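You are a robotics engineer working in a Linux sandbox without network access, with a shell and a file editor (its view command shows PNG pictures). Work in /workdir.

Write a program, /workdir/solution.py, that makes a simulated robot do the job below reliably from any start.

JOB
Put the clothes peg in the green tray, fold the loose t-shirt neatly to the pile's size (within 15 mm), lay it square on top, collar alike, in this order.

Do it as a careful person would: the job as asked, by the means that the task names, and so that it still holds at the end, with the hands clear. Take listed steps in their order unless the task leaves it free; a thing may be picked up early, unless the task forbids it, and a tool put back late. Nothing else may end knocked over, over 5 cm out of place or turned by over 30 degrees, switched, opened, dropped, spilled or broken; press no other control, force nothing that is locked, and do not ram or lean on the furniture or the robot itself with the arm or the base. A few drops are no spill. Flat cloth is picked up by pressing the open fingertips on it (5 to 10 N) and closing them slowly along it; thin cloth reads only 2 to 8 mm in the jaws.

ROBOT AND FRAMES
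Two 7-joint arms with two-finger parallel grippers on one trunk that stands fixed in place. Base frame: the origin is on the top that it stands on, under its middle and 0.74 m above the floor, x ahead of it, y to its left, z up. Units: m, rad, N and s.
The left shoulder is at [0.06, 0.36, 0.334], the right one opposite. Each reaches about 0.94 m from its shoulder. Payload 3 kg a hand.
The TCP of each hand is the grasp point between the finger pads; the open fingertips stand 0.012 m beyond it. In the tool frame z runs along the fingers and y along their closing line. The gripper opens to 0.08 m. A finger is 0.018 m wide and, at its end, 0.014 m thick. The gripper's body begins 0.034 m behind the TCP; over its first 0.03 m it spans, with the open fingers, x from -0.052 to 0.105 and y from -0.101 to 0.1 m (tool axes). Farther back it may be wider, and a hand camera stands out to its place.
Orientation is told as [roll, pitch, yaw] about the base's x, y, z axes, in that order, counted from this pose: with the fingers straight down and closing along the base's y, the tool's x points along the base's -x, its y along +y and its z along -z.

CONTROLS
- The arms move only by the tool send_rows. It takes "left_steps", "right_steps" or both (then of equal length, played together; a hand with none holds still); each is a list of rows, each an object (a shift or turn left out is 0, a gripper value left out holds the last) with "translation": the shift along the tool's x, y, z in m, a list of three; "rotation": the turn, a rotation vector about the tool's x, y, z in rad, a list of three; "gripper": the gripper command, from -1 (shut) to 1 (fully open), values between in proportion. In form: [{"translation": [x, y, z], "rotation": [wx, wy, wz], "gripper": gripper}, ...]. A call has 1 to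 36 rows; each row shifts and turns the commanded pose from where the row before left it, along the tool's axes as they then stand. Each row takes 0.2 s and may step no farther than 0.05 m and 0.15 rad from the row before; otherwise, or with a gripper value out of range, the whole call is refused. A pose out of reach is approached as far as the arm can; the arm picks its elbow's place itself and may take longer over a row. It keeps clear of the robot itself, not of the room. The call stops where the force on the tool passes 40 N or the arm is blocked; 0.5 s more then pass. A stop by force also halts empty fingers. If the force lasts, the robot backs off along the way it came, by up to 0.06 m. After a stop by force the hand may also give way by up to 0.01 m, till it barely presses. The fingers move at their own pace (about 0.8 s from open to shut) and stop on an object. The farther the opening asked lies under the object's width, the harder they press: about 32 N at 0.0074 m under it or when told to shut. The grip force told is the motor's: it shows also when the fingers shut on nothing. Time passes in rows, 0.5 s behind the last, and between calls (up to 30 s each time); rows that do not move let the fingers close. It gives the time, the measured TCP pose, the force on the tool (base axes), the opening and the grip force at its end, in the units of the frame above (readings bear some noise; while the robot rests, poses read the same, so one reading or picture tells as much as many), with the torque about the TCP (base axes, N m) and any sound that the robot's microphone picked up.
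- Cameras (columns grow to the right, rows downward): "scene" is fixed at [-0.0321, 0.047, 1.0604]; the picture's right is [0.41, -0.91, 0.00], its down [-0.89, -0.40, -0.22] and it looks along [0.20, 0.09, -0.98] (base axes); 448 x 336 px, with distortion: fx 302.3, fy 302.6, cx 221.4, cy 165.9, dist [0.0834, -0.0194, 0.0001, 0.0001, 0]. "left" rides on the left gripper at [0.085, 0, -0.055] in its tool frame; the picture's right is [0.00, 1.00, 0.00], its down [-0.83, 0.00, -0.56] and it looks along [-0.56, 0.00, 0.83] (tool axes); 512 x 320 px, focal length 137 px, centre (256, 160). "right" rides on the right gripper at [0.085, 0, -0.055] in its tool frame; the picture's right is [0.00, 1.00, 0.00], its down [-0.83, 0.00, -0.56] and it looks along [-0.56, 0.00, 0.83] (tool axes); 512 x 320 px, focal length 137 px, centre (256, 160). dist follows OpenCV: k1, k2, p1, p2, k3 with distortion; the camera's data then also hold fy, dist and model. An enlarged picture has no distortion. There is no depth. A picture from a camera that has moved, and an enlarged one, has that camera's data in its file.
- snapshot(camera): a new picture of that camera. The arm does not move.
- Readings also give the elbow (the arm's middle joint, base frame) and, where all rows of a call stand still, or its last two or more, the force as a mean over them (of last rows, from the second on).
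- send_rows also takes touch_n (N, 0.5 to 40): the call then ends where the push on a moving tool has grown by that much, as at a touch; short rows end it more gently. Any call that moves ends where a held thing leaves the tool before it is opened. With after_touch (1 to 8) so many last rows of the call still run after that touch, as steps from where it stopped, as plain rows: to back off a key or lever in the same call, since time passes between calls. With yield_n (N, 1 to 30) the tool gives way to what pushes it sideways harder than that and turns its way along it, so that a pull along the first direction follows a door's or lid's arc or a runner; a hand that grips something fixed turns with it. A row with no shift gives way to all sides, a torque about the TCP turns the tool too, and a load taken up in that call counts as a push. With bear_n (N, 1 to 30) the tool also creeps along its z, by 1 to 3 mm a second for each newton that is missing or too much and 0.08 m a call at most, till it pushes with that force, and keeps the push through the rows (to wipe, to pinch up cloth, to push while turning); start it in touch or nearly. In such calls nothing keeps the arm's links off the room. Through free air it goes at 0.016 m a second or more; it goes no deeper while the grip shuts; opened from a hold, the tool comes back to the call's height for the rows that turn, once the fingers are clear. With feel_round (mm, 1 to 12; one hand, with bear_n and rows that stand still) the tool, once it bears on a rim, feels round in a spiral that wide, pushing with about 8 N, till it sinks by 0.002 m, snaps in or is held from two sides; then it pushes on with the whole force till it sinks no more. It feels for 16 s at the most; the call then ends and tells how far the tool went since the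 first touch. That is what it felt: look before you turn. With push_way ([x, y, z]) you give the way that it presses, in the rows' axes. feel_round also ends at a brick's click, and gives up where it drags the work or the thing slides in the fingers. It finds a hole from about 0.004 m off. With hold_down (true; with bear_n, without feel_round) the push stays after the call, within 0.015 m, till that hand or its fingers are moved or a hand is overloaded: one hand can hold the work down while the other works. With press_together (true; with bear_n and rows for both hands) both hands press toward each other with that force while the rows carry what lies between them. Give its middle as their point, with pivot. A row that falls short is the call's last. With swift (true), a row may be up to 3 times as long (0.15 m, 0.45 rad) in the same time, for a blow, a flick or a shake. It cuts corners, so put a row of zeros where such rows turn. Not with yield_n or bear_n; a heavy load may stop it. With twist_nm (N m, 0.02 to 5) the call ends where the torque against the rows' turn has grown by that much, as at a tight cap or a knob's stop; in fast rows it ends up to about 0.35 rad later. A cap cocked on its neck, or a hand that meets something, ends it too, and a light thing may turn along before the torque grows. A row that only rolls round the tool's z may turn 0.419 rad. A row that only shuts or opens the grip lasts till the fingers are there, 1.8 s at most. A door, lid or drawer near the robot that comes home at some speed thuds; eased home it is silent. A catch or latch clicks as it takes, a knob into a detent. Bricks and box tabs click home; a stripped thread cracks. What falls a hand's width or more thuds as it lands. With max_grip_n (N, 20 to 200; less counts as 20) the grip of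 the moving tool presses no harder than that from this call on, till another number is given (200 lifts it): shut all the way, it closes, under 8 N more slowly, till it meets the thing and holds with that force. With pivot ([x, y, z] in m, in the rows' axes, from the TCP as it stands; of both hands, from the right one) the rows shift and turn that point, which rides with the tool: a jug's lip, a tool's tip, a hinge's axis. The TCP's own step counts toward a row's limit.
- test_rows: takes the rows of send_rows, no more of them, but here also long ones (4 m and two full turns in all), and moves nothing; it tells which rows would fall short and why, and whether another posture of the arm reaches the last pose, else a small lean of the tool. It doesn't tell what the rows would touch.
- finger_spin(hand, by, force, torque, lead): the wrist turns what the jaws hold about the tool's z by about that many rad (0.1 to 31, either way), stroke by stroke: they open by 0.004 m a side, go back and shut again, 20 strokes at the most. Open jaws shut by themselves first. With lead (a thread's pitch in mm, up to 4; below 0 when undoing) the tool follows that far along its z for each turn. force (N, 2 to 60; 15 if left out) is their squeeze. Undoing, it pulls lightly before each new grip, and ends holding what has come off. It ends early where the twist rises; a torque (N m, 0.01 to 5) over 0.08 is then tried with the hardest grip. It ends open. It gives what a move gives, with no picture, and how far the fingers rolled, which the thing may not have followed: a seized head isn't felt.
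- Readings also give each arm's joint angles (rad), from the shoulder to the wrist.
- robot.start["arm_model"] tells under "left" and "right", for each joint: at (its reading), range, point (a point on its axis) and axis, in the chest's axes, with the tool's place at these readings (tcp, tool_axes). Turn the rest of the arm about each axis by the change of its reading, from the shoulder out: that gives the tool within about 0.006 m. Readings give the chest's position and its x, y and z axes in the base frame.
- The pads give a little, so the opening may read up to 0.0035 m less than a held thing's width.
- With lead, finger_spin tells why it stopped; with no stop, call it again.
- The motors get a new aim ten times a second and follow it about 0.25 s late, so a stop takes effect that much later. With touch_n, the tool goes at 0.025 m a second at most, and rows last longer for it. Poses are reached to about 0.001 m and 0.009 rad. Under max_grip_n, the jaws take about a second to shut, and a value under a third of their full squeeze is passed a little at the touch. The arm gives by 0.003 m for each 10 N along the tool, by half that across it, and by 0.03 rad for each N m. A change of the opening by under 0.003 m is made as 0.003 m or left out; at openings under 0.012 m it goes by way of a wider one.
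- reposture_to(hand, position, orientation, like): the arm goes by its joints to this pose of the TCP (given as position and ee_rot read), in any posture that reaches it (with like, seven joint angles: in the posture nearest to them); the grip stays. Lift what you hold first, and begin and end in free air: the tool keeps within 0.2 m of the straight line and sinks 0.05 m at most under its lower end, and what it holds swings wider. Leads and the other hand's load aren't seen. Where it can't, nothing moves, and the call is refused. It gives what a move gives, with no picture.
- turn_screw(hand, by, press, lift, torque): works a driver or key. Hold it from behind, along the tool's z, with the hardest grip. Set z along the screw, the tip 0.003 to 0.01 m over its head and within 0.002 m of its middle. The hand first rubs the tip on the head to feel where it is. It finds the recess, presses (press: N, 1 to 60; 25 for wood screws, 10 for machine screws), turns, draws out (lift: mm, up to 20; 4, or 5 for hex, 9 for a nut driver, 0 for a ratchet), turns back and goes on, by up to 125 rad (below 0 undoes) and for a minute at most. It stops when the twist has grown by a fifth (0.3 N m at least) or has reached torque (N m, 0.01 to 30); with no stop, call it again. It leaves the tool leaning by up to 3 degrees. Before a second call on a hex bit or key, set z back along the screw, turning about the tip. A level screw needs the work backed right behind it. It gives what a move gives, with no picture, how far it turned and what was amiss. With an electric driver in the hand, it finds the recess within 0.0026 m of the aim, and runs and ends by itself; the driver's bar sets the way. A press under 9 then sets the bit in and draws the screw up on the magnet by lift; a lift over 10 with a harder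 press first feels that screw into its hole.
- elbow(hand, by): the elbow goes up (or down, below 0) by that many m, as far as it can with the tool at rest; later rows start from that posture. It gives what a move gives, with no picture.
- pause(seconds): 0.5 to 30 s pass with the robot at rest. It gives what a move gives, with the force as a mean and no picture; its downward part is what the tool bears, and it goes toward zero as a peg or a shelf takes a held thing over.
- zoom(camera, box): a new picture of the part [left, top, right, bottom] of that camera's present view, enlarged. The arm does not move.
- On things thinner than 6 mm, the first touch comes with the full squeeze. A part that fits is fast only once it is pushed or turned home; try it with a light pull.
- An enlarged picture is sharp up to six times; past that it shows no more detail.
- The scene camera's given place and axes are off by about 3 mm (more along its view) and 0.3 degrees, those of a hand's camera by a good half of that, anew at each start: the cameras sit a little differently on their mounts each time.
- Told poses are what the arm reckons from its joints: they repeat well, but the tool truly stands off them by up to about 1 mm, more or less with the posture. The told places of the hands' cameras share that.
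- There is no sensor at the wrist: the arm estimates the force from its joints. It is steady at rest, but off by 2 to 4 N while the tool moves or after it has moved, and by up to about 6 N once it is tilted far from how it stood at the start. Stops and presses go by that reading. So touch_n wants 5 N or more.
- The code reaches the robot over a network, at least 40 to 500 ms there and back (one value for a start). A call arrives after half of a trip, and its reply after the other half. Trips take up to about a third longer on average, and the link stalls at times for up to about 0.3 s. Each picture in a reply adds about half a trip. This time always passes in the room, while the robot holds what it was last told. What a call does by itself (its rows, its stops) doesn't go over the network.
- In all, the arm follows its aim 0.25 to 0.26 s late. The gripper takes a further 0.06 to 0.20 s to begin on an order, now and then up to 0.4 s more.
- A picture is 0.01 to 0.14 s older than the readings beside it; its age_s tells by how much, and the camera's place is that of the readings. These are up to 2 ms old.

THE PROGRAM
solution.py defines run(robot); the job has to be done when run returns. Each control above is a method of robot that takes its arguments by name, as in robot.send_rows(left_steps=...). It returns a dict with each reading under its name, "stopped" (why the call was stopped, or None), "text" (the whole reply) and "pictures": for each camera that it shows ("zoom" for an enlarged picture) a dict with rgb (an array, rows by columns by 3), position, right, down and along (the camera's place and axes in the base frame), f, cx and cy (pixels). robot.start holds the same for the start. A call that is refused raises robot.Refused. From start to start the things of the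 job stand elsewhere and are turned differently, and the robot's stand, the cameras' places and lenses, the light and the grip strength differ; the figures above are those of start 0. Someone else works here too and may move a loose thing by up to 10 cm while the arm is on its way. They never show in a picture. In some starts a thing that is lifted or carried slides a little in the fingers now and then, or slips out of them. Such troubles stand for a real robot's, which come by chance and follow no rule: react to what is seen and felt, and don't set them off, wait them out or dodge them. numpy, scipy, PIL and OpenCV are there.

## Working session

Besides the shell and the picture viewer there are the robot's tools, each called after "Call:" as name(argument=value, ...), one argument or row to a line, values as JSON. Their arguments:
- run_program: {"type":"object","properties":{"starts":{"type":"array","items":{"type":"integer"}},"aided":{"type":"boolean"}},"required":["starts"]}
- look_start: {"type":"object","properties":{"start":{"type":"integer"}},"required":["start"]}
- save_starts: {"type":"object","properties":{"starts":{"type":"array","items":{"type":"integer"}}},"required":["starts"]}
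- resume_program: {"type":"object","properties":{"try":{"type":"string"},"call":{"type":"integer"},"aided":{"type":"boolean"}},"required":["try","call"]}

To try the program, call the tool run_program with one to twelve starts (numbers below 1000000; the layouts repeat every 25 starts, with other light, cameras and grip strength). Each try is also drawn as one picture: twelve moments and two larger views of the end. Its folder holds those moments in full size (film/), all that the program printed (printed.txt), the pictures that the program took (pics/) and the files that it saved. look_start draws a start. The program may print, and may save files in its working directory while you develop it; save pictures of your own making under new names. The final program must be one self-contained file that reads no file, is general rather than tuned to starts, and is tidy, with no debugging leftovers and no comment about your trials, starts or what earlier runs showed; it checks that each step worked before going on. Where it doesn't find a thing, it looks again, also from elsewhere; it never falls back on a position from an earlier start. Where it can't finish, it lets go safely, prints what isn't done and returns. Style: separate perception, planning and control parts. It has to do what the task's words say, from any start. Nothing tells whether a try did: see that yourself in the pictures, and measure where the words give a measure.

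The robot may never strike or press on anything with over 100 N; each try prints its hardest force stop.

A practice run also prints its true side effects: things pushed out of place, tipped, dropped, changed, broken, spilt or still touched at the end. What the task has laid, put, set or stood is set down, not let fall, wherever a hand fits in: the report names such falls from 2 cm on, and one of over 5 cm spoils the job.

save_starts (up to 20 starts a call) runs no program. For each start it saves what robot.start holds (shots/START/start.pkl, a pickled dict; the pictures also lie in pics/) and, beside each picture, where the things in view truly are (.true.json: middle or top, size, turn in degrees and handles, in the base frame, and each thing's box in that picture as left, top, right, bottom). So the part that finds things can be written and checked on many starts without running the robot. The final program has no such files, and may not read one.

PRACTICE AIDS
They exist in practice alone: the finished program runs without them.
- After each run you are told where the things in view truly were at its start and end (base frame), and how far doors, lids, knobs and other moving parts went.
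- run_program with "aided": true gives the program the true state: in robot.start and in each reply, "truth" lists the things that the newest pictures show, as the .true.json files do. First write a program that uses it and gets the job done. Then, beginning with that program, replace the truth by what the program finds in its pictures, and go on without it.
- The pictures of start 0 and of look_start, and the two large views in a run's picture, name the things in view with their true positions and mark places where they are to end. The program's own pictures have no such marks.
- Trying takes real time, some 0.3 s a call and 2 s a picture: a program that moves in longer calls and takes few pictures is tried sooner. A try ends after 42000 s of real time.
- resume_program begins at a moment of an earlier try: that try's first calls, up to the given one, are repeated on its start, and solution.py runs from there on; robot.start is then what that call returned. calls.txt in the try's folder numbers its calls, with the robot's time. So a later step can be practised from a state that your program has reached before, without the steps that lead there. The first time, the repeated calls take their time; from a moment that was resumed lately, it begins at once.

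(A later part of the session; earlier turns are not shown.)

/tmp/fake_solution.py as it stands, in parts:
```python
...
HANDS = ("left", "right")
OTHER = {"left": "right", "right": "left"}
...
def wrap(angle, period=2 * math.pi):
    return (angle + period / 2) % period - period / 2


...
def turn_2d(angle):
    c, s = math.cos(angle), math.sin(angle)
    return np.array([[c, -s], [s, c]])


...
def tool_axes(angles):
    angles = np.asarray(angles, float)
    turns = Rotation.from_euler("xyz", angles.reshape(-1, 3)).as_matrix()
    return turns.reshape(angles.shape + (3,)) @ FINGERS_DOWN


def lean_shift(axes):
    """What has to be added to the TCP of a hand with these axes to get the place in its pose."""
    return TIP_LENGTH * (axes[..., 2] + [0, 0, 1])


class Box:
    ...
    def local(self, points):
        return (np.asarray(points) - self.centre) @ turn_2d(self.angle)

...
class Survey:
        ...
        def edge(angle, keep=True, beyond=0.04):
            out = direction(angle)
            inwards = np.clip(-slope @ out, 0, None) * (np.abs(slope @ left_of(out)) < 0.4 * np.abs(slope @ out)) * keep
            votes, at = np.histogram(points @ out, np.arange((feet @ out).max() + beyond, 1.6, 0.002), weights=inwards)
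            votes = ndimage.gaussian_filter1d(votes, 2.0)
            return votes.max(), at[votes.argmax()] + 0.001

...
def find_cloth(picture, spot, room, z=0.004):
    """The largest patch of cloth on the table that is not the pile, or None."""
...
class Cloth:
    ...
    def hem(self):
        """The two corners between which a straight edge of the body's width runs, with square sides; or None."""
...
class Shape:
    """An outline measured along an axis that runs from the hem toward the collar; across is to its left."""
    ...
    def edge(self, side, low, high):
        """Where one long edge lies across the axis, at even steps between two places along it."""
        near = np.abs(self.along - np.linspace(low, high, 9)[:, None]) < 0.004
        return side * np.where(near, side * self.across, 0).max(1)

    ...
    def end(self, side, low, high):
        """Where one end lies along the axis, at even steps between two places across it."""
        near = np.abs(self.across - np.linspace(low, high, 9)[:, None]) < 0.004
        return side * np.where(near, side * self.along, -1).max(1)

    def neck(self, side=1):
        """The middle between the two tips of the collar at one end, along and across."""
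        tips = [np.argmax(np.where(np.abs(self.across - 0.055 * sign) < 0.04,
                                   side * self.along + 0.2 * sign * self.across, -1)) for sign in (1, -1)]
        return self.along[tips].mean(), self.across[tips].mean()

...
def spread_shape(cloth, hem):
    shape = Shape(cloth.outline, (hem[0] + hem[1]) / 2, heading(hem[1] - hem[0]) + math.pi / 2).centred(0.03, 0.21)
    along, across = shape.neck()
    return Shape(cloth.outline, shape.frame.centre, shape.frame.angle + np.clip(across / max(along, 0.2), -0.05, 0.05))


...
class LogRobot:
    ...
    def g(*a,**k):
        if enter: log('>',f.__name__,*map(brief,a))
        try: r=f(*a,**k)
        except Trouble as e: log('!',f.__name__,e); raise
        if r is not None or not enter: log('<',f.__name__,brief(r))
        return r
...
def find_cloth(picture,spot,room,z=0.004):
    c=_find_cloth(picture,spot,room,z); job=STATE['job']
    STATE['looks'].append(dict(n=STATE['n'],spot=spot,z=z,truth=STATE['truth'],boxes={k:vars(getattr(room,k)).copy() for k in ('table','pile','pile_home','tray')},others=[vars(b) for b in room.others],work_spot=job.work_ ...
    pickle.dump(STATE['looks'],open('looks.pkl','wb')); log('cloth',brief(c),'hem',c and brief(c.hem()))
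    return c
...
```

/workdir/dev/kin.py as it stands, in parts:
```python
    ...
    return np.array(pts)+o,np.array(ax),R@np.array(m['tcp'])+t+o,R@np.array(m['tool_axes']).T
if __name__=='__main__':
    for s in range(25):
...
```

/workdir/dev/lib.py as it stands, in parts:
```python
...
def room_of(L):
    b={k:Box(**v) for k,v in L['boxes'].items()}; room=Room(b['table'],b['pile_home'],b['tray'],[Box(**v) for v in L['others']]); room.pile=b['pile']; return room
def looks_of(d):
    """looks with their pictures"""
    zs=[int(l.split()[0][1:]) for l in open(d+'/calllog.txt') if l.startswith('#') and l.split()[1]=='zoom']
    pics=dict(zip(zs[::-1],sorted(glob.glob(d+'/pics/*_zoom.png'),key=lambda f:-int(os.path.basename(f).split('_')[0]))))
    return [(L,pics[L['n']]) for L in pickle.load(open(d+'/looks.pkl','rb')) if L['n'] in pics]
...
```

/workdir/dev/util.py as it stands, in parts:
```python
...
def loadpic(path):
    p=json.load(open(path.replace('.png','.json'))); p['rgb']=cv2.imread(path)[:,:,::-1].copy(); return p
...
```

```bash
cd /workdir/dev; export OMP_NUM_THREADS=1; cat > sd.py <<'E'
from lib import *
import re
D=[]
for d in sorted(sum([glob.glob(f'/workdir/runs/{r}_start*') for r in '061 062 063 064 067'.split()],[])):
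    if not os.path.exists(d+'/looks.pkl'): continue
    by={L['n']:(L,f) for L,f in looks_of(d) if L['stage']!='stack'}
    def cloth(n): L,f=by[n]; return find_cloth(loadpic(f),L['spot'],room_of(L),L['z'])
    k=None; last={}
    for l in open(d+'/calllog.txt'):
        m=re.match(r'\s+(left|right) p=(\[.*?\]) rot=(\[.*?\]) F=(\[.*?\]) w=(\S+)',l)
        if m:
            last[m[1]]=(eval(m[2]),eval(m[3]),float(m[5]))
            if k is not None and 'shut' in rec and float(m[5])<0.013: rec['end'][m[1]]=last[m[1]]
        m=re.match(r'\[(\d+) \d+m\] (.*)',l)
        if not m: continue
        n,t=int(m[1]),m[2]
        if t.startswith('flat? True') and n in by: c=cloth(n); sh=flat=spread_shape(c,c.hem()); k=0; rec={}; n0=n
        elif k is None: continue
        elif t.startswith('!') or 'STOPPED' in t and 'left the' in t: k=None
        elif t.startswith('choose ['): rec={'tries':dict(left=0,right=0),'end':{}}
        elif t.startswith('shut'):
            rec['shut']=dict(last)
            for h in eval(t[5:]): rec['tries'][h]+=1
        elif t.startswith('shape') and n in by:
            after=Shape(cloth(n).outline,flat.frame.centre,flat.frame.angle)
            D.append(dict(run=d[-12:],k=k,frame=(flat.frame.centre,flat.frame.angle),before=sh.outline,after=after.outline,pics=(by[n0][1],by[n][1]),truth=(by[n0][0]['truth'],by[n][0]['truth']),**rec)); sh=after; k=1 if k==0 else None; rec={}; n0=n
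pickle.dump(D,open('/tmp/sd.pkl','wb')); print(len(D))
E
python sd.py; cat > sr.py <<'E'
from lib import *
D=pickle.load(open('/tmp/sd.pkl','rb')); R=[]
for r in D:
    s=1-2*r['k']; b,a=Shape(r['before'],*r['frame']),Shape(r['after'],*r['frame']); F=b.frame
    loc=lambda x:F.local((np.array(x[0])+lean_shift(tool_axes(x[1])))[:2])*[1,s]
    h=max(HANDS,key=lambda h:loc(r['shut'][h])[0]); g,e=loc(r['shut'][h]),loc(r['end'][h]); line=(g[1]+e[1])/2
    lean=lambda x:(tool_axes(x[1])[:2,2]@turn_2d(F.angle))*[1,s]
    tw=lambda x:s*wrap(x[1][2]-F.angle,math.pi)
    o=OTHER[h]; g2,e2=loc(r['shut'][o]),loc(r['end'][o]); E=lambda sh,lo,hi,s=s:1000*s*sh.edge(s,lo,hi).mean()
    R.append(dict(y=E(a,.31,.38)-1000*line,y2=E(a,.22,.30)-1000*line,yh=E(a,.015,.05)-500*(g2[1]+e2[1]),k=r['k'],line=1000*line,ga=1000*g[0],gc=1000*g[1],w=1000*r['shut'][h][2],wend=1000*r['end'][h][2],tries=r['tries'][h],
      body=E(b,.15,.21),e24=E(b,.22,.26),e28=E(b,.26,.30),e31=E(b,.30,.33),e35=E(b,.33,.365),e38=E(b,.365,.395),emax=1000*(s*b.across).max(),area=E(b,.22,.39),
      sh13=1000*b.end(1,s*.11,s*.15).mean(),L=1000*b.neck()[0],tw0=tw(r['shut'][h]),tw1=tw(r['end'][h]),atw=abs(tw(r['shut'][h])),la0=lean(r['shut'][h])[0],lc0=lean(r['shut'][h])[1],la1=lean(r['end'][h])[0],lc1=lean(r['end'][h])[1],dlc=lean(r['end'][h])[1]-lean(r['shut'][h])[1],
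      shift=1000*s*(a.neck()[1]-b.neck()[1])))
X={k:np.array([r[k] for r in R],float) for k in R[0]}
if __name__=='__main__':
  for y in ('y','y2','yh'):
    print(y,X[y].mean().round(1),X[y].std().round(1),' '.join(f'{k}:{np.corrcoef(X[k],X[y])[0,1]:.2f}' for k in X if k[0]!='y'))
    use=[]
    for _ in range(5):
        def loo(ks):
            A=np.c_[np.ones(len(R)),np.array([X[k] for k in ks]).T]; H=A@np.linalg.pinv(A); return np.std((X[y]-H@X[y])/(1-np.diag(H))),np.linalg.pinv(A)@X[y]
        k=min((k for k in X if k[0]!='y' and k!='shift' and k not in use),key=lambda k:loo(use+[k])[0]); use.append(k); print('   ',use,*loo(use))
E
python sr.py
```

```text
106
y -8.5 6.9 k:0.15 line:-0.27 ga:0.04 gc:-0.04 w:-0.17 wend:-0.13 tries:0.19 body:-0.07 e24:-0.23 e28:-0.19 e31:-0.03 e35:0.12 e38:0.20 emax:0.07 area:-0.02 sh13:0.25 L:0.28 tw0:0.38 tw1:0.34 atw:-0.30 la0:0.18 lc0:-0.26 la1:0.21 lc1:-0.26 dlc:-0.01 shift:0.30
    ['tw0'] 6.52492415780724 [-6.92   7.383]
    ['tw0', 'sh13'] 6.241268240395633 [-166.854    8.002    0.406]
    ['tw0', 'sh13', 'w'] 6.081269782586998 [-156.424    8.744    0.394   -1.414]
    ['tw0', 'sh13', 'w', 'e28'] 5.865906691974784 [-121.385    8.507    0.379   -2.028   -0.136]
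    ['tw0', 'sh13', 'w', 'e28', 'emax'] 5.461364993885862 [-52.713   8.923   0.189  -2.124  -0.354   0.237]
y2 -8.4 5.5 k:-0.07 line:-0.17 ga:0.15 gc:-0.09 w:-0.20 wend:-0.12 tries:0.21 body:0.07 e24:-0.25 e28:-0.24 e31:-0.07 e35:0.06 e38:0.12 emax:0.00 area:-0.09 sh13:0.20 L:0.19 tw0:0.13 tw1:0.10 atw:-0.18 la0:-0.06 lc0:-0.15 la1:-0.07 lc1:-0.14 dlc:0.00 shift:0.11
    ['e24'] 5.436157196445725 [23.504 -0.19 ]
    ['e24', 'tries'] 5.228140856593789 [27.852 -0.25   5.153]
    ['e24', 'tries', 'w'] 5.14927352360484 [38.541 -0.281  4.    -1.044]
    ['e24', 'tries', 'w', 'atw'] 5.040083097783183 [43.317 -0.294  3.77  -1.322 -4.441]
    ['e24', 'tries', 'w', 'atw', 'k'] 4.856166432804081 [45.911 -0.289  3.865 -1.513 -7.928 -3.464]
yh 0.8 5.5 k:-0.44 line:0.36 ga:0.11 gc:-0.08 w:-0.07 wend:0.03 tries:0.00 body:0.07 e24:-0.28 e28:-0.22 e31:-0.04 e35:-0.02 e38:0.06 emax:-0.04 area:-0.12 sh13:0.16 L:0.07 tw0:-0.19 tw1:-0.13 atw:0.13 la0:-0.36 lc0:0.15 la1:-0.35 lc1:0.17 dlc:0.03 shift:-0.19
    ['k'] 5.0455656786785354 [ 3.295 -4.914]
    ['k', 'e24'] 4.884311037029277 [36.043 -4.722 -0.196]
    ['k', 'e24', 'w'] 4.845520244398872 [44.376 -4.716 -0.228 -0.746]
    ['k', 'e24', 'w', 'atw'] 4.780017749560858 [48.823 -6.34  -0.235 -1.015 -4.65 ]
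    ['k', 'e24', 'w', 'atw', 'la1'] 4.703613333338623 [49.517 -5.285 -0.248 -0.9   -6.052 -9.895]
```

```bash
cd /workdir; ls; ls src dev | head -120; wc -l solution.py; cat src/[1-7]0_*.py | cmp - solution.py && echo same; ls runs | tail -15
```

```text
__pycache__
calllog.txt
dev
log.txt
old
pics
runs
shots
solution.py
src
start0
dev:
__pycache__
a.png
all.sh
b.png
balls.py
base.py
c.png
calls.py
cf.py
cl.sh
d.png
dg.sh
e.py
e1.py
ed.py
ed2.py
ends.py
ev.py
ev2.py
exp.py
expB.py
explib.py
fake.py
fk.py
fk55.py
fl.sh
fs.py
gos
hemv.py
hooks.py
hs.py
kin.py
last.sh
lg.sh
lg2.sh
lib.py
logbot.py
m0.png
m1.py
m18.png
m9.png
mini.py
mk.sh
mont.py
post.py
pv.py
pz.py
raw.py
reachmap.py
room_truth.py
rv.sh
s1.py
s2.py
s3.py
s4.py
s5.py
sd.py
search.py
seq.py
sg.py
sheet.py
sheet2.py
sheet3.py
slv.py
sp.sh
sr.py
st.py
sum.sh
sv.py
sz.py
t.py
t1.py
t2.py
t3.py
t4.py
t5.py
t6.py
t7.py
t9.py
tidy.py
tl.py
tr.py
truthroom.py
tv.py
util.py
variant
wrap.py
x1.py
x2.py
x3.py
x4.py
x5.py
x6.py
x7.py
x8.py
xm.py
zs.py

src:
10_geom.py
20_see.py
30_cloth.py
40_arm.py
50_plan.py
60_control.py
70_job.py
2324 solution.py
same
067_start421
067_start422
067_start424
068_start500
068_start501
068_start502
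068_start503
068_start504
068_start505
068_start506
068_start507
068_start508
068_start509
068_start510
068_start511
```

```bash
cd /workdir; wc -l src/*; cat src/70_job.py
```

```text
   115 src/10_geom.py
   232 src/20_see.py
   190 src/30_cloth.py
   371 src/40_arm.py
   708 src/50_plan.py
   272 src/60_control.py
   436 src/70_job.py
  2324 total


# ================================================================ the job

LOAD_HEIGHT, STACKING_LOSS = 0.03, 0.005
FOLD_TOLERANCES = (0.012, 0.012, 0.012, 0.013, 0.014, 0.015, 0.016, 0.025)  # one for each go at folding
STACK_TOLERANCE, SHIFT_TOLERANCE = 0.0135, 0.003
SIDE_SPRING_BACK = np.array([(0.008, 0.0), (0.007, 0.0055)])  # of each side fold, at the hem and at the sleeve


class Job:
    def __init__(self, robot):
        chest = np.array(robot.start["chest position"])
        self.planner = ArmPlanner({hand: Arm(hand, robot.start["arm_model"][hand], chest) for hand in HANDS}, None)
        self.robot, self.hands = robot, Hands(robot, self.planner)
        self.undone = ["put the peg in the tray", "fold the t-shirt neatly and lay it on the pile"]
        self.shirt_spot = self.work_spot = self.workplace = self.held = self.tray_home = None
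        self.load, self.width_allowance = 0.0, 0.0065

    @property
    def room(self):
        return self.planner.room

    def do(self):
        self.survey()
        self.put_peg_in_tray()
        self.tray_home = self.room.tray
        del self.undone[0]
        for tolerance in FOLD_TOLERANCES:
            if self.attempt(self.fold_and_stack, tolerance):
                del self.undone[0]
                return
        raise Trouble("the t-shirt did not come out neat")

    def attempt(self, step, *arguments, **options):
        """Runs a step. If it goes wrong, sets down what is held and returns None."""
        try:
            return step(*arguments, **options)
        except Trouble as trouble:
            print(f"Setback after {self.hands.reading['time_s']:.0f} s: {trouble}.")
            self.hands.set_down(self.work_spot)
            return None

    # ---------------------------------------------------------------- finding things

    def look_round(self):
        """Pictures to all sides, taken by rolling the wrists; an elbow that stands back is first brought forward."""
        pictures = []
        for hand in HANDS:
            if self.hands.joints()[hand][1] < -0.5:
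                self.hands.play({hand: [self.hands.pose(hand) + [0.07, 0, 0, 0, 0, 0]]}, step=0.015)
            for roll in (1.3, -0.8, -2.85):
                if self.hands.reposture(hand, np.r_[self.hands.joints()[hand][:6], roll]):
                    pictures.append(self.hands.call("snapshot", camera=hand)["pictures"][hand])
        return pictures

    def search_spots(self):
        """Places from which the table in reach can be searched."""
        spots = area_points(Box(self.room.table.centre, self.room.table.angle, self.room.table.size - 0.4), 0.3)
        spots = spots[np.max([self.room.ease(hand, spots) for hand in HANDS], 0) > -0.05]
        return list(spots[np.argsort(dist(spots, (0.35, 0.0)))])

    def views(self, spots, radius):
        """Goes to one spot after another and gives each that a hand can get over with its picture."""
        for spot in spots:
            with contextlib.suppress(NoRoom):
                yield spot, self.hands.look(spot, radius)

    def survey(self):
        pictures = list(self.robot.start["pictures"].values()) + self.look_round()
        further = None
        while True:
            survey = Survey(pictures)
            table = survey.table()
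            tray_spot, spots = survey.tray_spot(table), survey.cloth_spots(table)
            rough = Box(np.mean(spots or [WORK_AREA.centre], 0), 0.0, (0.2, 0.2), PILE_HEIGHT)
            self.planner.room = Room(table, rough, rough, [])
            if tray_spot is not None and len(spots) == 2 and self.identify(table, tray_spot, spots, pictures):
                return
            further = further or self.views(self.search_spots(), 0.4)
            _, picture = next(further, (None, None))
            if picture is None:
                raise Trouble("the tray, the pile and the loose t-shirt were not all found")
            pictures.append(picture)

    def identify(self, table, tray_spot, spots, pictures):
        """Looks closely at the tray and at the two patches of cloth, of which the squarer one is the pile."""
        close = [picture for _, picture in self.views((*spots, tray_spot), 0.26)]
        pictures += close
        if len(close) < 3:
            return False
        tray = find_tray(close[2], tray_spot)
        boxes = [find_pile(picture, spot) for picture, spot in zip(close, spots)]
        which = int(boxes[1][1] > boxes[0][1])
        pile, fill = boxes[which]
        if tray is None or fill < 0.83:
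            return False
        self.shirt_spot = spots[1 - which]
        known = [tray, pile, around(self.shirt_spot, 0.22)]
        self.planner.room = Room(table, pile, tray, Survey(pictures).other_things(table, known))
        self.work_spot = spread_places(self.room, 1, False).best()[0][0].world([0.16, 0])
        return True

    def see_shirt(self, radius=0.31, z=0.004):
        """The loose shirt, whole if that can be."""
        cloth, spots = None, [self.shirt_spot, *self.search_spots()]
        for tries in range(len(spots)):
            spot = cloth.centre if cloth else spots[tries]
            picture = self.hands.look(spot, radius + 0.04 * tries)
            self.note_tray(picture, self.room.tray)
            cloth = find_cloth(picture, spot, self.room, z)
            if cloth and (cloth.whole or tries >= 2):
                self.shirt_spot = cloth.centre
                return cloth
        raise Trouble("the loose t-shirt was not found")

    def note_tray(self, picture, expected):
        """Notes where the tray is, if a picture shows the whole of it. Returns the tray."""
        tray = find_tray(picture, expected.centre)
        if tray and (tray.size > expected.size - 0.012).all():
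            self.room.tray = moved(expected, tray.centre, tray.angle)
        return self.room.tray

    def see_pile(self, expected):
        """Finds the pile again, whose size and whose collar's end are known."""
        for radius in (0.22, 0.3, 0.36):
            box, fill = find_pile(self.hands.look(expected.centre, radius), expected.centre, PILE_HEIGHT + self.load)
            if fill > 0.75:
                period = math.pi if box.size[0] > 1.1 * box.size[1] else math.pi / 2
                likely = expected.angle + 0.4 * wrap(self.room.pile.angle - expected.angle)
                self.room.pile = moved(expected, box.centre, likely + wrap(box.angle - likely, period))
                return box
        raise Trouble("the pile was not found again")

    # ---------------------------------------------------------------- the peg

    def peg_in(self, picture, spot, size):
        free = lambda points: (np.minimum(self.room.fixed_gap(points), self.room.pile.gap(points)) > 0.005) & (
            self.room.table.gap(points) < -0.01)
        return find_peg(picture, around(spot, size), free)

    def peg_is_in_tray(self):
        picture = self.hands.look(self.room.tray.centre, 0.17)
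        tray = self.note_tray(picture, self.room.tray)
        peg = find_peg(picture, around(tray.centre, 0.25), lambda points: tray.gap(points) < -0.01, 0.004)
        return peg is not None and tray.gap(peg.corners()).max() < 0.004

    def put_peg_in_tray(self):
        for spot, picture in self.views(2 * [self.shirt_spot, self.work_spot, *self.search_spots()], 0.36):
            peg = self.peg_in(picture, spot, 0.75)
            if peg and self.attempt(self.move_peg, peg) and self.peg_is_in_tray():
                return
        if not self.peg_is_in_tray():
            raise Trouble("the peg was not found or could not be moved")

    def move_peg(self, peg):
        """Carries the peg to the tray or, if no hand reaches both, to where the other hand can take it over."""
        try:
            return self.carry_peg(peg, self.room.tray)
        except NoRoom:
            self.carry_peg(peg, handover_place(self.room, self.see_shirt()))
            return False

    def carry_peg(self, peg, place):
        hands = self.hands
        for _ in range(4):
            move, route, idle = self.planner.choose(peg_moves(self.planner, peg, place), enough=0.004)
            (hand, path), aimed = next(iter(route.items())), peg
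            hands.hover(route, idle)
            picture = hands.picture(hand, aimed.centre, 0.15)
            peg = self.peg_in(picture, aimed.centre, 0.14) or self.peg_in(picture, aimed.centre, 0.32)
            if peg is None:
                return False
            if dist(peg.centre, aimed.centre) < 0.012 and abs(wrap(peg.angle - aimed.angle, math.pi)) < 0.2:
                break
        path[:4, :2] += peg.centre - aimed.centre
        if not hands.descend(route, 0.034, touch_n=12) or hands.shut({hand: 0.0}) or hands.opening(hand) > 0.025:
            hands.set_opening([hand], 0.04)
            raise Trouble("the fingers got no hold of the peg")
        hands.carry({hand: path[3:5]}, move.step)
        if place is self.room.tray:
            tray = self.note_tray(hands.picture(hand, place.centre, 0.2), place)
            path[4:, :2] += tray.centre - place.centre
            path[4:, 5] += np.clip(wrap(tray.angle - place.angle, math.pi), -0.5, 0.5)
        hands.carry({hand: [raised(path[5], path[5, 2] + 0.04)]}, move.step)
        hands.play({hand: [path[5]]}, step=0.01, touch_n=6)
        hands.let_go(move, route)
        return True

    # ---------------------------------------------------------------- making room

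    def slide_tray(self, goal):
        """Slides the tray to a goal. Returns whether it is there."""
        for expected in (self.room.tray, goal, goal, goal, goal):
            tray = self.note_tray(self.hands.look(expected.centre, 0.22), expected)
            if dist(tray.centre, goal.centre) < 0.025 and abs(wrap(tray.angle - goal.angle, math.pi)) < 0.26:
                return True
            with self.room.without("tray"):
                _, route, idle = self.planner.choose(tray_moves(tray, goal))
            self.hands.drag(route, idle, 0.045, tray.height)
        return False

    def slide_pile(self, *ways):
        """Slides the pile to a goal, each stroke in the first of the ways that is open. Returns whether it is there."""
        for _ in range(14):
            if ways[0].miss() < 1:
                break
            for sliding in ways:
                with contextlib.suppress(NoRoom):
                    expected, route, idle = sliding.next_stroke()
                    if isinstance(sliding, Pushing):
                        self.hands.push(route, idle)
                    else:
                        self.hands.drag(route, idle, 0.075, self.load)
                    break
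            else:
                break
            self.see_pile(expected)
        return ways[0].miss() < 1.3

    def drag_pile(self, goal, cloth):
        return self.slide_pile(Dragging(self.planner, goal, (0.012, 0.08), cloth))

    def return_pile(self):
        """Puts the pile back where it stood; pressing on a shirt that lies on it is the last resort."""
        if not self.load:
            return self.drag_pile(self.room.pile_home, self.see_shirt().outline)
        return self.slide_pile(*[way(self.planner, self.room.pile_home, (0.024, 0.24)) for way in (Pushing, Dragging)])

    def make_room(self):
        if self.load and not any(self.attempt(self.take_off_pile) for _ in range(3)):
            raise Trouble("the t-shirt could not be taken off the pile again")
        cloth = self.see_shirt(0.26)
        aside = tray_parking_place(self.room, cloth)
        if aside:
            self.attempt(self.slide_tray, aside)
        self.attempt(self.drag_pile, parking_place(self.room, cloth.outline), cloth.outline)
        self.workplace = Workplace(self.planner)

    def check_pile(self):
        """Looks where the pile is. If somebody has moved it, it belongs there from now on."""
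        old = self.room.pile
        self.see_pile(old)
        if dist(self.room.pile.centre, old.centre) > 0.04 > dist(old.centre, self.room.pile_home.centre):
            self.room.pile_home = self.room.pile

    # ---------------------------------------------------------------- spreading the shirt

    def hang_frames(self, near):
        order = sorted(HANDS, key=lambda hand: -dist(SHOULDER[hand], self.room.pile_home.centre))
        return {hand: hang_places(self.room, hand, near).best()[0][0] for hand in order}

    def hang(self, moves):
        """Lifts the shirt with one hand and lets its end trail on the table. Returns that hand."""
        move, route = self.hands.take(moves, enough=0.0)
        (holder, path), = self.hands.refit(move, route).items()
        self.hands.carry({holder: path[:-2]}, move.step)
        return holder

    def take_off_pile(self):
        """Lifts the shirt off the pile, by a part that lies beside it if there is one, and puts it on the table."""
        pile, frames = self.room.pile, self.hang_frames(self.work_spot)
        beside = find_cloth(self.hands.look(pile.centre, 0.36), pile.centre, self.room)
        if beside and beside.size > 0.012:
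            grips = [pinch_pose(self.room, corner, 0.0) for corner in fresh_corners(beside, [pile.centre])]
        else:
            z = pile.height + PINCH_HEIGHT + 0.005
            grips = [pose(pile.world([0.06, across]), z, pile.angle) for across in (0.06, -0.06)]
        self.hang(hang_move(hand, grip, frames[hand]) for grip in grips for hand in frames)
        self.load, self.shirt_spot = 0.0, self.work_spot
        self.hands.set_down(self.work_spot)
        return True

    def hang_and_spread(self, cloth, failures):
        """Lets the shirt hang from a corner, takes its lowest point with the other hand and lays it out."""
        frames = self.hang_frames(self.workplace.spreading[0][0].centre)
        corners = fresh_corners(cloth, self.held or [cloth.centre])
        holder = self.hang(hang_move(hand, pinch_pose(self.room, corner, turn), frames[hand])
                           for corner in corners[failures % len(corners):] + corners for hand in frames
                           for turn in PINCH_TURNS if self.room.ease(hand, corner.point) > -0.06)
        spot = frames[holder].world([0.06, 0])
        tail = find_cloth(self.hands.look(spot, 0.19, holder), spot, self.room)
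        if tail is None:
            raise Trouble("the t-shirt did not hang from the hand")
        held, tip = self.hands.pose(holder), tail_corner(tail, direction(frames[holder].angle))
        grips = [{holder: held, OTHER[holder]: pinch_pose(self.room, tip, turn)} for turn in PINCH_TURNS]
        self.spread(grips, dist(tip.point, held[:2]) + held[2] - 0.03, staying=self.hands.joints([holder]))
        return "hung"

    def spread(self, grips, span, **choice):
        moves = (spread_move(two, span, *place) for two in 2 * grips for place in self.workplace.spreading)
        self.note_landing(self.hands.handle(moves, **choice))

    def note_landing(self, move):
        self.shirt_spot, self.held = move.landing_spot(), [path[-1, :2] for path in move.paths.values()]

    def spread_by(self, corners):
        """Takes two corners of the lying shirt and lays it out between them."""
        pairs = sorted(itertools.permutations(corners),
                       key=lambda two: -self.room.pair_ease(two[0].point, two[1].point))
        grips = [{hand: pinch_pose(self.room, corner, turn) for hand, corner, turn in zip(HANDS, pairs[0], turns)}
                 for turns in itertools.product(PINCH_TURNS, repeat=2)]
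        self.spread(grips, dist(corners[0].point, corners[1].point) + 0.02)
        return "spread"

    def lay_by_hem(self, hem, face_up, turns_left=2):
        """Lays the shirt face down by its hem where it can be folded, if need be after putting it down turned."""
        inward, hem = unit(left_of(hem[1] - hem[0])), hem_in_reach(self.room, hem)
        holds = self.workplace.laying_holds(hem, face_up)
        try:
            move, route = self.hands.take(hem_move(*grips, inward, frame, side) for grips, frame, side in 2 * holds)
        except NoRoom:
            if turns_left:
                return self.lay_by_hem(*self.turn_hem(hem, face_up), turns_left - 1)
            raise
        self.hands.lay(move, route)
        self.note_landing(move)
        return "laid"

    def turn_hem(self, hem, face_up):
        """Puts the hem down where it can be taken anew. Returns it, and whether the face is now up."""
        options = self.workplace.turning_moves(hem, face_up)
        move = self.hands.handle(options)
        self.note_landing(move)
        expected, face_up = options[move]
        hem = hem_near(self.see_shirt(0.25), expected)
        if hem is None:
            raise Trouble("the hem did not stay where it was put")
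        return hem, face_up

    def lay_flat(self):
        """Works the shirt till it lies flat and face down. Returns its shape."""
        done, self.held = [], None
        for _ in range(16):
            cloth, laid = self.see_shirt(), done[-1:] == ["laid"]
            hem = cloth.hem() or (hem_near(cloth, self.held) if laid else None)
            if hem and laid and not cloth.shows_print:
                if cloth.hem() and lies_flat(spread_shape(cloth, hem), 0.012 + 0.002 * done.count("uneven")):
                    return spread_shape(cloth, hem)
                done.append("uneven")
            since = list(itertools.takewhile(lambda step: step != "hung", reversed(done)))
            if hem and since[:1] == ["uneven"] and since.count("uneven") == 2:
                done.append(self.attempt(self.spread_by, outer_corners(cloth, spread_shape(cloth, hem))))
            elif hem and len(since) < 12 and since.count(None) < 3:
                done.append(self.attempt(self.lay_by_hem, hem, cloth.shows_print))
            elif done and since in ([], ["spread"]) and cloth.size > UNFURLED_AREA:
                done.append(self.attempt(self.spread_by, sleeve_tips(cloth, self.held)))
            else:
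                done.append(self.attempt(self.hang_and_spread, cloth, since.count(None)))
        raise Trouble("the t-shirt could not be laid flat")

    # ---------------------------------------------------------------- folding and stacking

    def fold(self, shape, moves, middle, radius, z):
        """Makes a fold and measures the shirt, now round that middle. A try that left it as it was is made again."""
        for least in LEAST_SPARES:
            done = self.attempt(self.hands.handle, 2 * moves, least=least)
            self.shirt_spot = shape.at(*middle)
            cloth = self.see_shirt(radius, z)
            if done:
                return Shape(cloth.outline, shape.frame.centre, shape.frame.angle)
            if np.abs(cloth.depth(shape.outline)).max() > 0.02:
                break
        raise Trouble("a fold could not be made")

    def fold_sides(self, flat, width):
        """Folds both sides of the flat shirt in; the second makes up for the first. Returns the strip."""
        first, second = width / 2 - SIDE_SPRING_BACK
        shape = self.fold(flat, side_fold_moves(self.room, flat, 1, first), (SHIRT_LENGTH / 2, -0.04), 0.28, 0.004)
        misses = np.array([shape.edge(1, *part).mean() for part in ((0.015, 0.05), (0.31, 0.38))]) - first
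        if np.abs(misses).max() > 0.025:
            raise Trouble("the first side was not folded in straight")
        moves = side_fold_moves(self.room, shape, -1, np.where(misses > 0, (0.6, 0.8), (0.4, 0.6)) * misses - second)
        return self.fold(shape, moves, (SHIRT_LENGTH / 2, 0), 0.26, 0.008).centred(0.03, 0.36)

    def fold_across(self, strip, length):
        """Folds the strip's collar end over. Returns the folded shirt, face up and measured from its fold."""
        folded = self.fold(strip, cross_fold_moves(strip, length), (0.08, 0), 0.2, 0.014)
        fold = folded.at(np.median(folded.end(1, -0.07, 0.07)), 0)
        return Shape(folded.outline, fold, folded.frame.angle + math.pi).centred(0.03, 0.17)

    def stack(self, package):
        """Lays the folded shirt on the pile, which is first slid up to it."""
        self.check_pile()
        if not self.drag_pile(stacking_place(package, self.room.pile), package.outline):
            raise Trouble("the pile could not be brought to the folded t-shirt")
        for inset, least in zip((0.016, 0.024, 0.02), LEAST_SPARES):
            moves = stack_moves(package, self.room.pile, inset)
            hold = self.attempt(self.hands.take, 3 * moves, enough=0.005, least=least)
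            if hold:
                self.load = LOAD_HEIGHT
                return self.hands.lay(*hold)
            if np.abs(self.see_shirt(0.2, 0.014).depth(package.outline)).max() > 0.02:
                break
        raise Trouble("the folded t-shirt could not be taken up")

    def fold_and_stack(self, tolerance):
        self.make_room()
        length, width = np.minimum(self.room.pile.size, LARGEST_FOLD)
        flat = self.lay_flat()
        if not self.peg_is_in_tray():
            self.put_peg_in_tray()
        strip = self.fold_sides(flat, width - self.width_allowance)
        self.width_allowance += np.clip(strip.width(0.1, 0.38).mean() + TOP_WIDENING - width, -0.01, 0.01) / 2
        if strip_fault(strip, width) > tolerance:
            raise Trouble("the sides were not folded in neatly")
        package = self.fold_across(strip, length + STACKING_LOSS)
        if package_fault(package, length + STACKING_LOSS, width) > tolerance:
            raise Trouble("the t-shirt was not folded across neatly")
        self.stack(package)
        fault = stack_fault(self.hands.look(self.room.pile.centre, 0.24, highest=0.24), self.room.pile)
        self.attempt(self.return_pile)
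        fault_at_home = stack_fault(self.hands.look(self.room.pile.centre, 0.22), self.room.pile)
        if max(fault, fault_at_home - SHIFT_TOLERANCE) > STACK_TOLERANCE:
            raise Trouble("the t-shirt does not lie square on the pile")
        return True

    def finish(self):
        """Lets go of everything and puts the pile and the tray back where they were."""
        if self.work_spot is not None:
            self.hands.set_down(self.work_spot)
            if not any(self.attempt(self.return_pile) for _ in range(2)):
                print("Not done: put the pile back in its place.")
            if self.tray_home and not any(self.attempt(self.slide_tray, self.tray_home) for _ in range(2)):
                print("Not done: put the tray back in its place.")
            if self.tray_home and not self.attempt(self.peg_is_in_tray):
                print("Not done: the peg no longer shows in the tray.")


def run(robot):
    job = Job(robot)
    try:
        job.do()
    except Trouble as trouble:
        print(f"Not done: {', '.join(job.undone)} ({trouble}).")
    job.finish()
```

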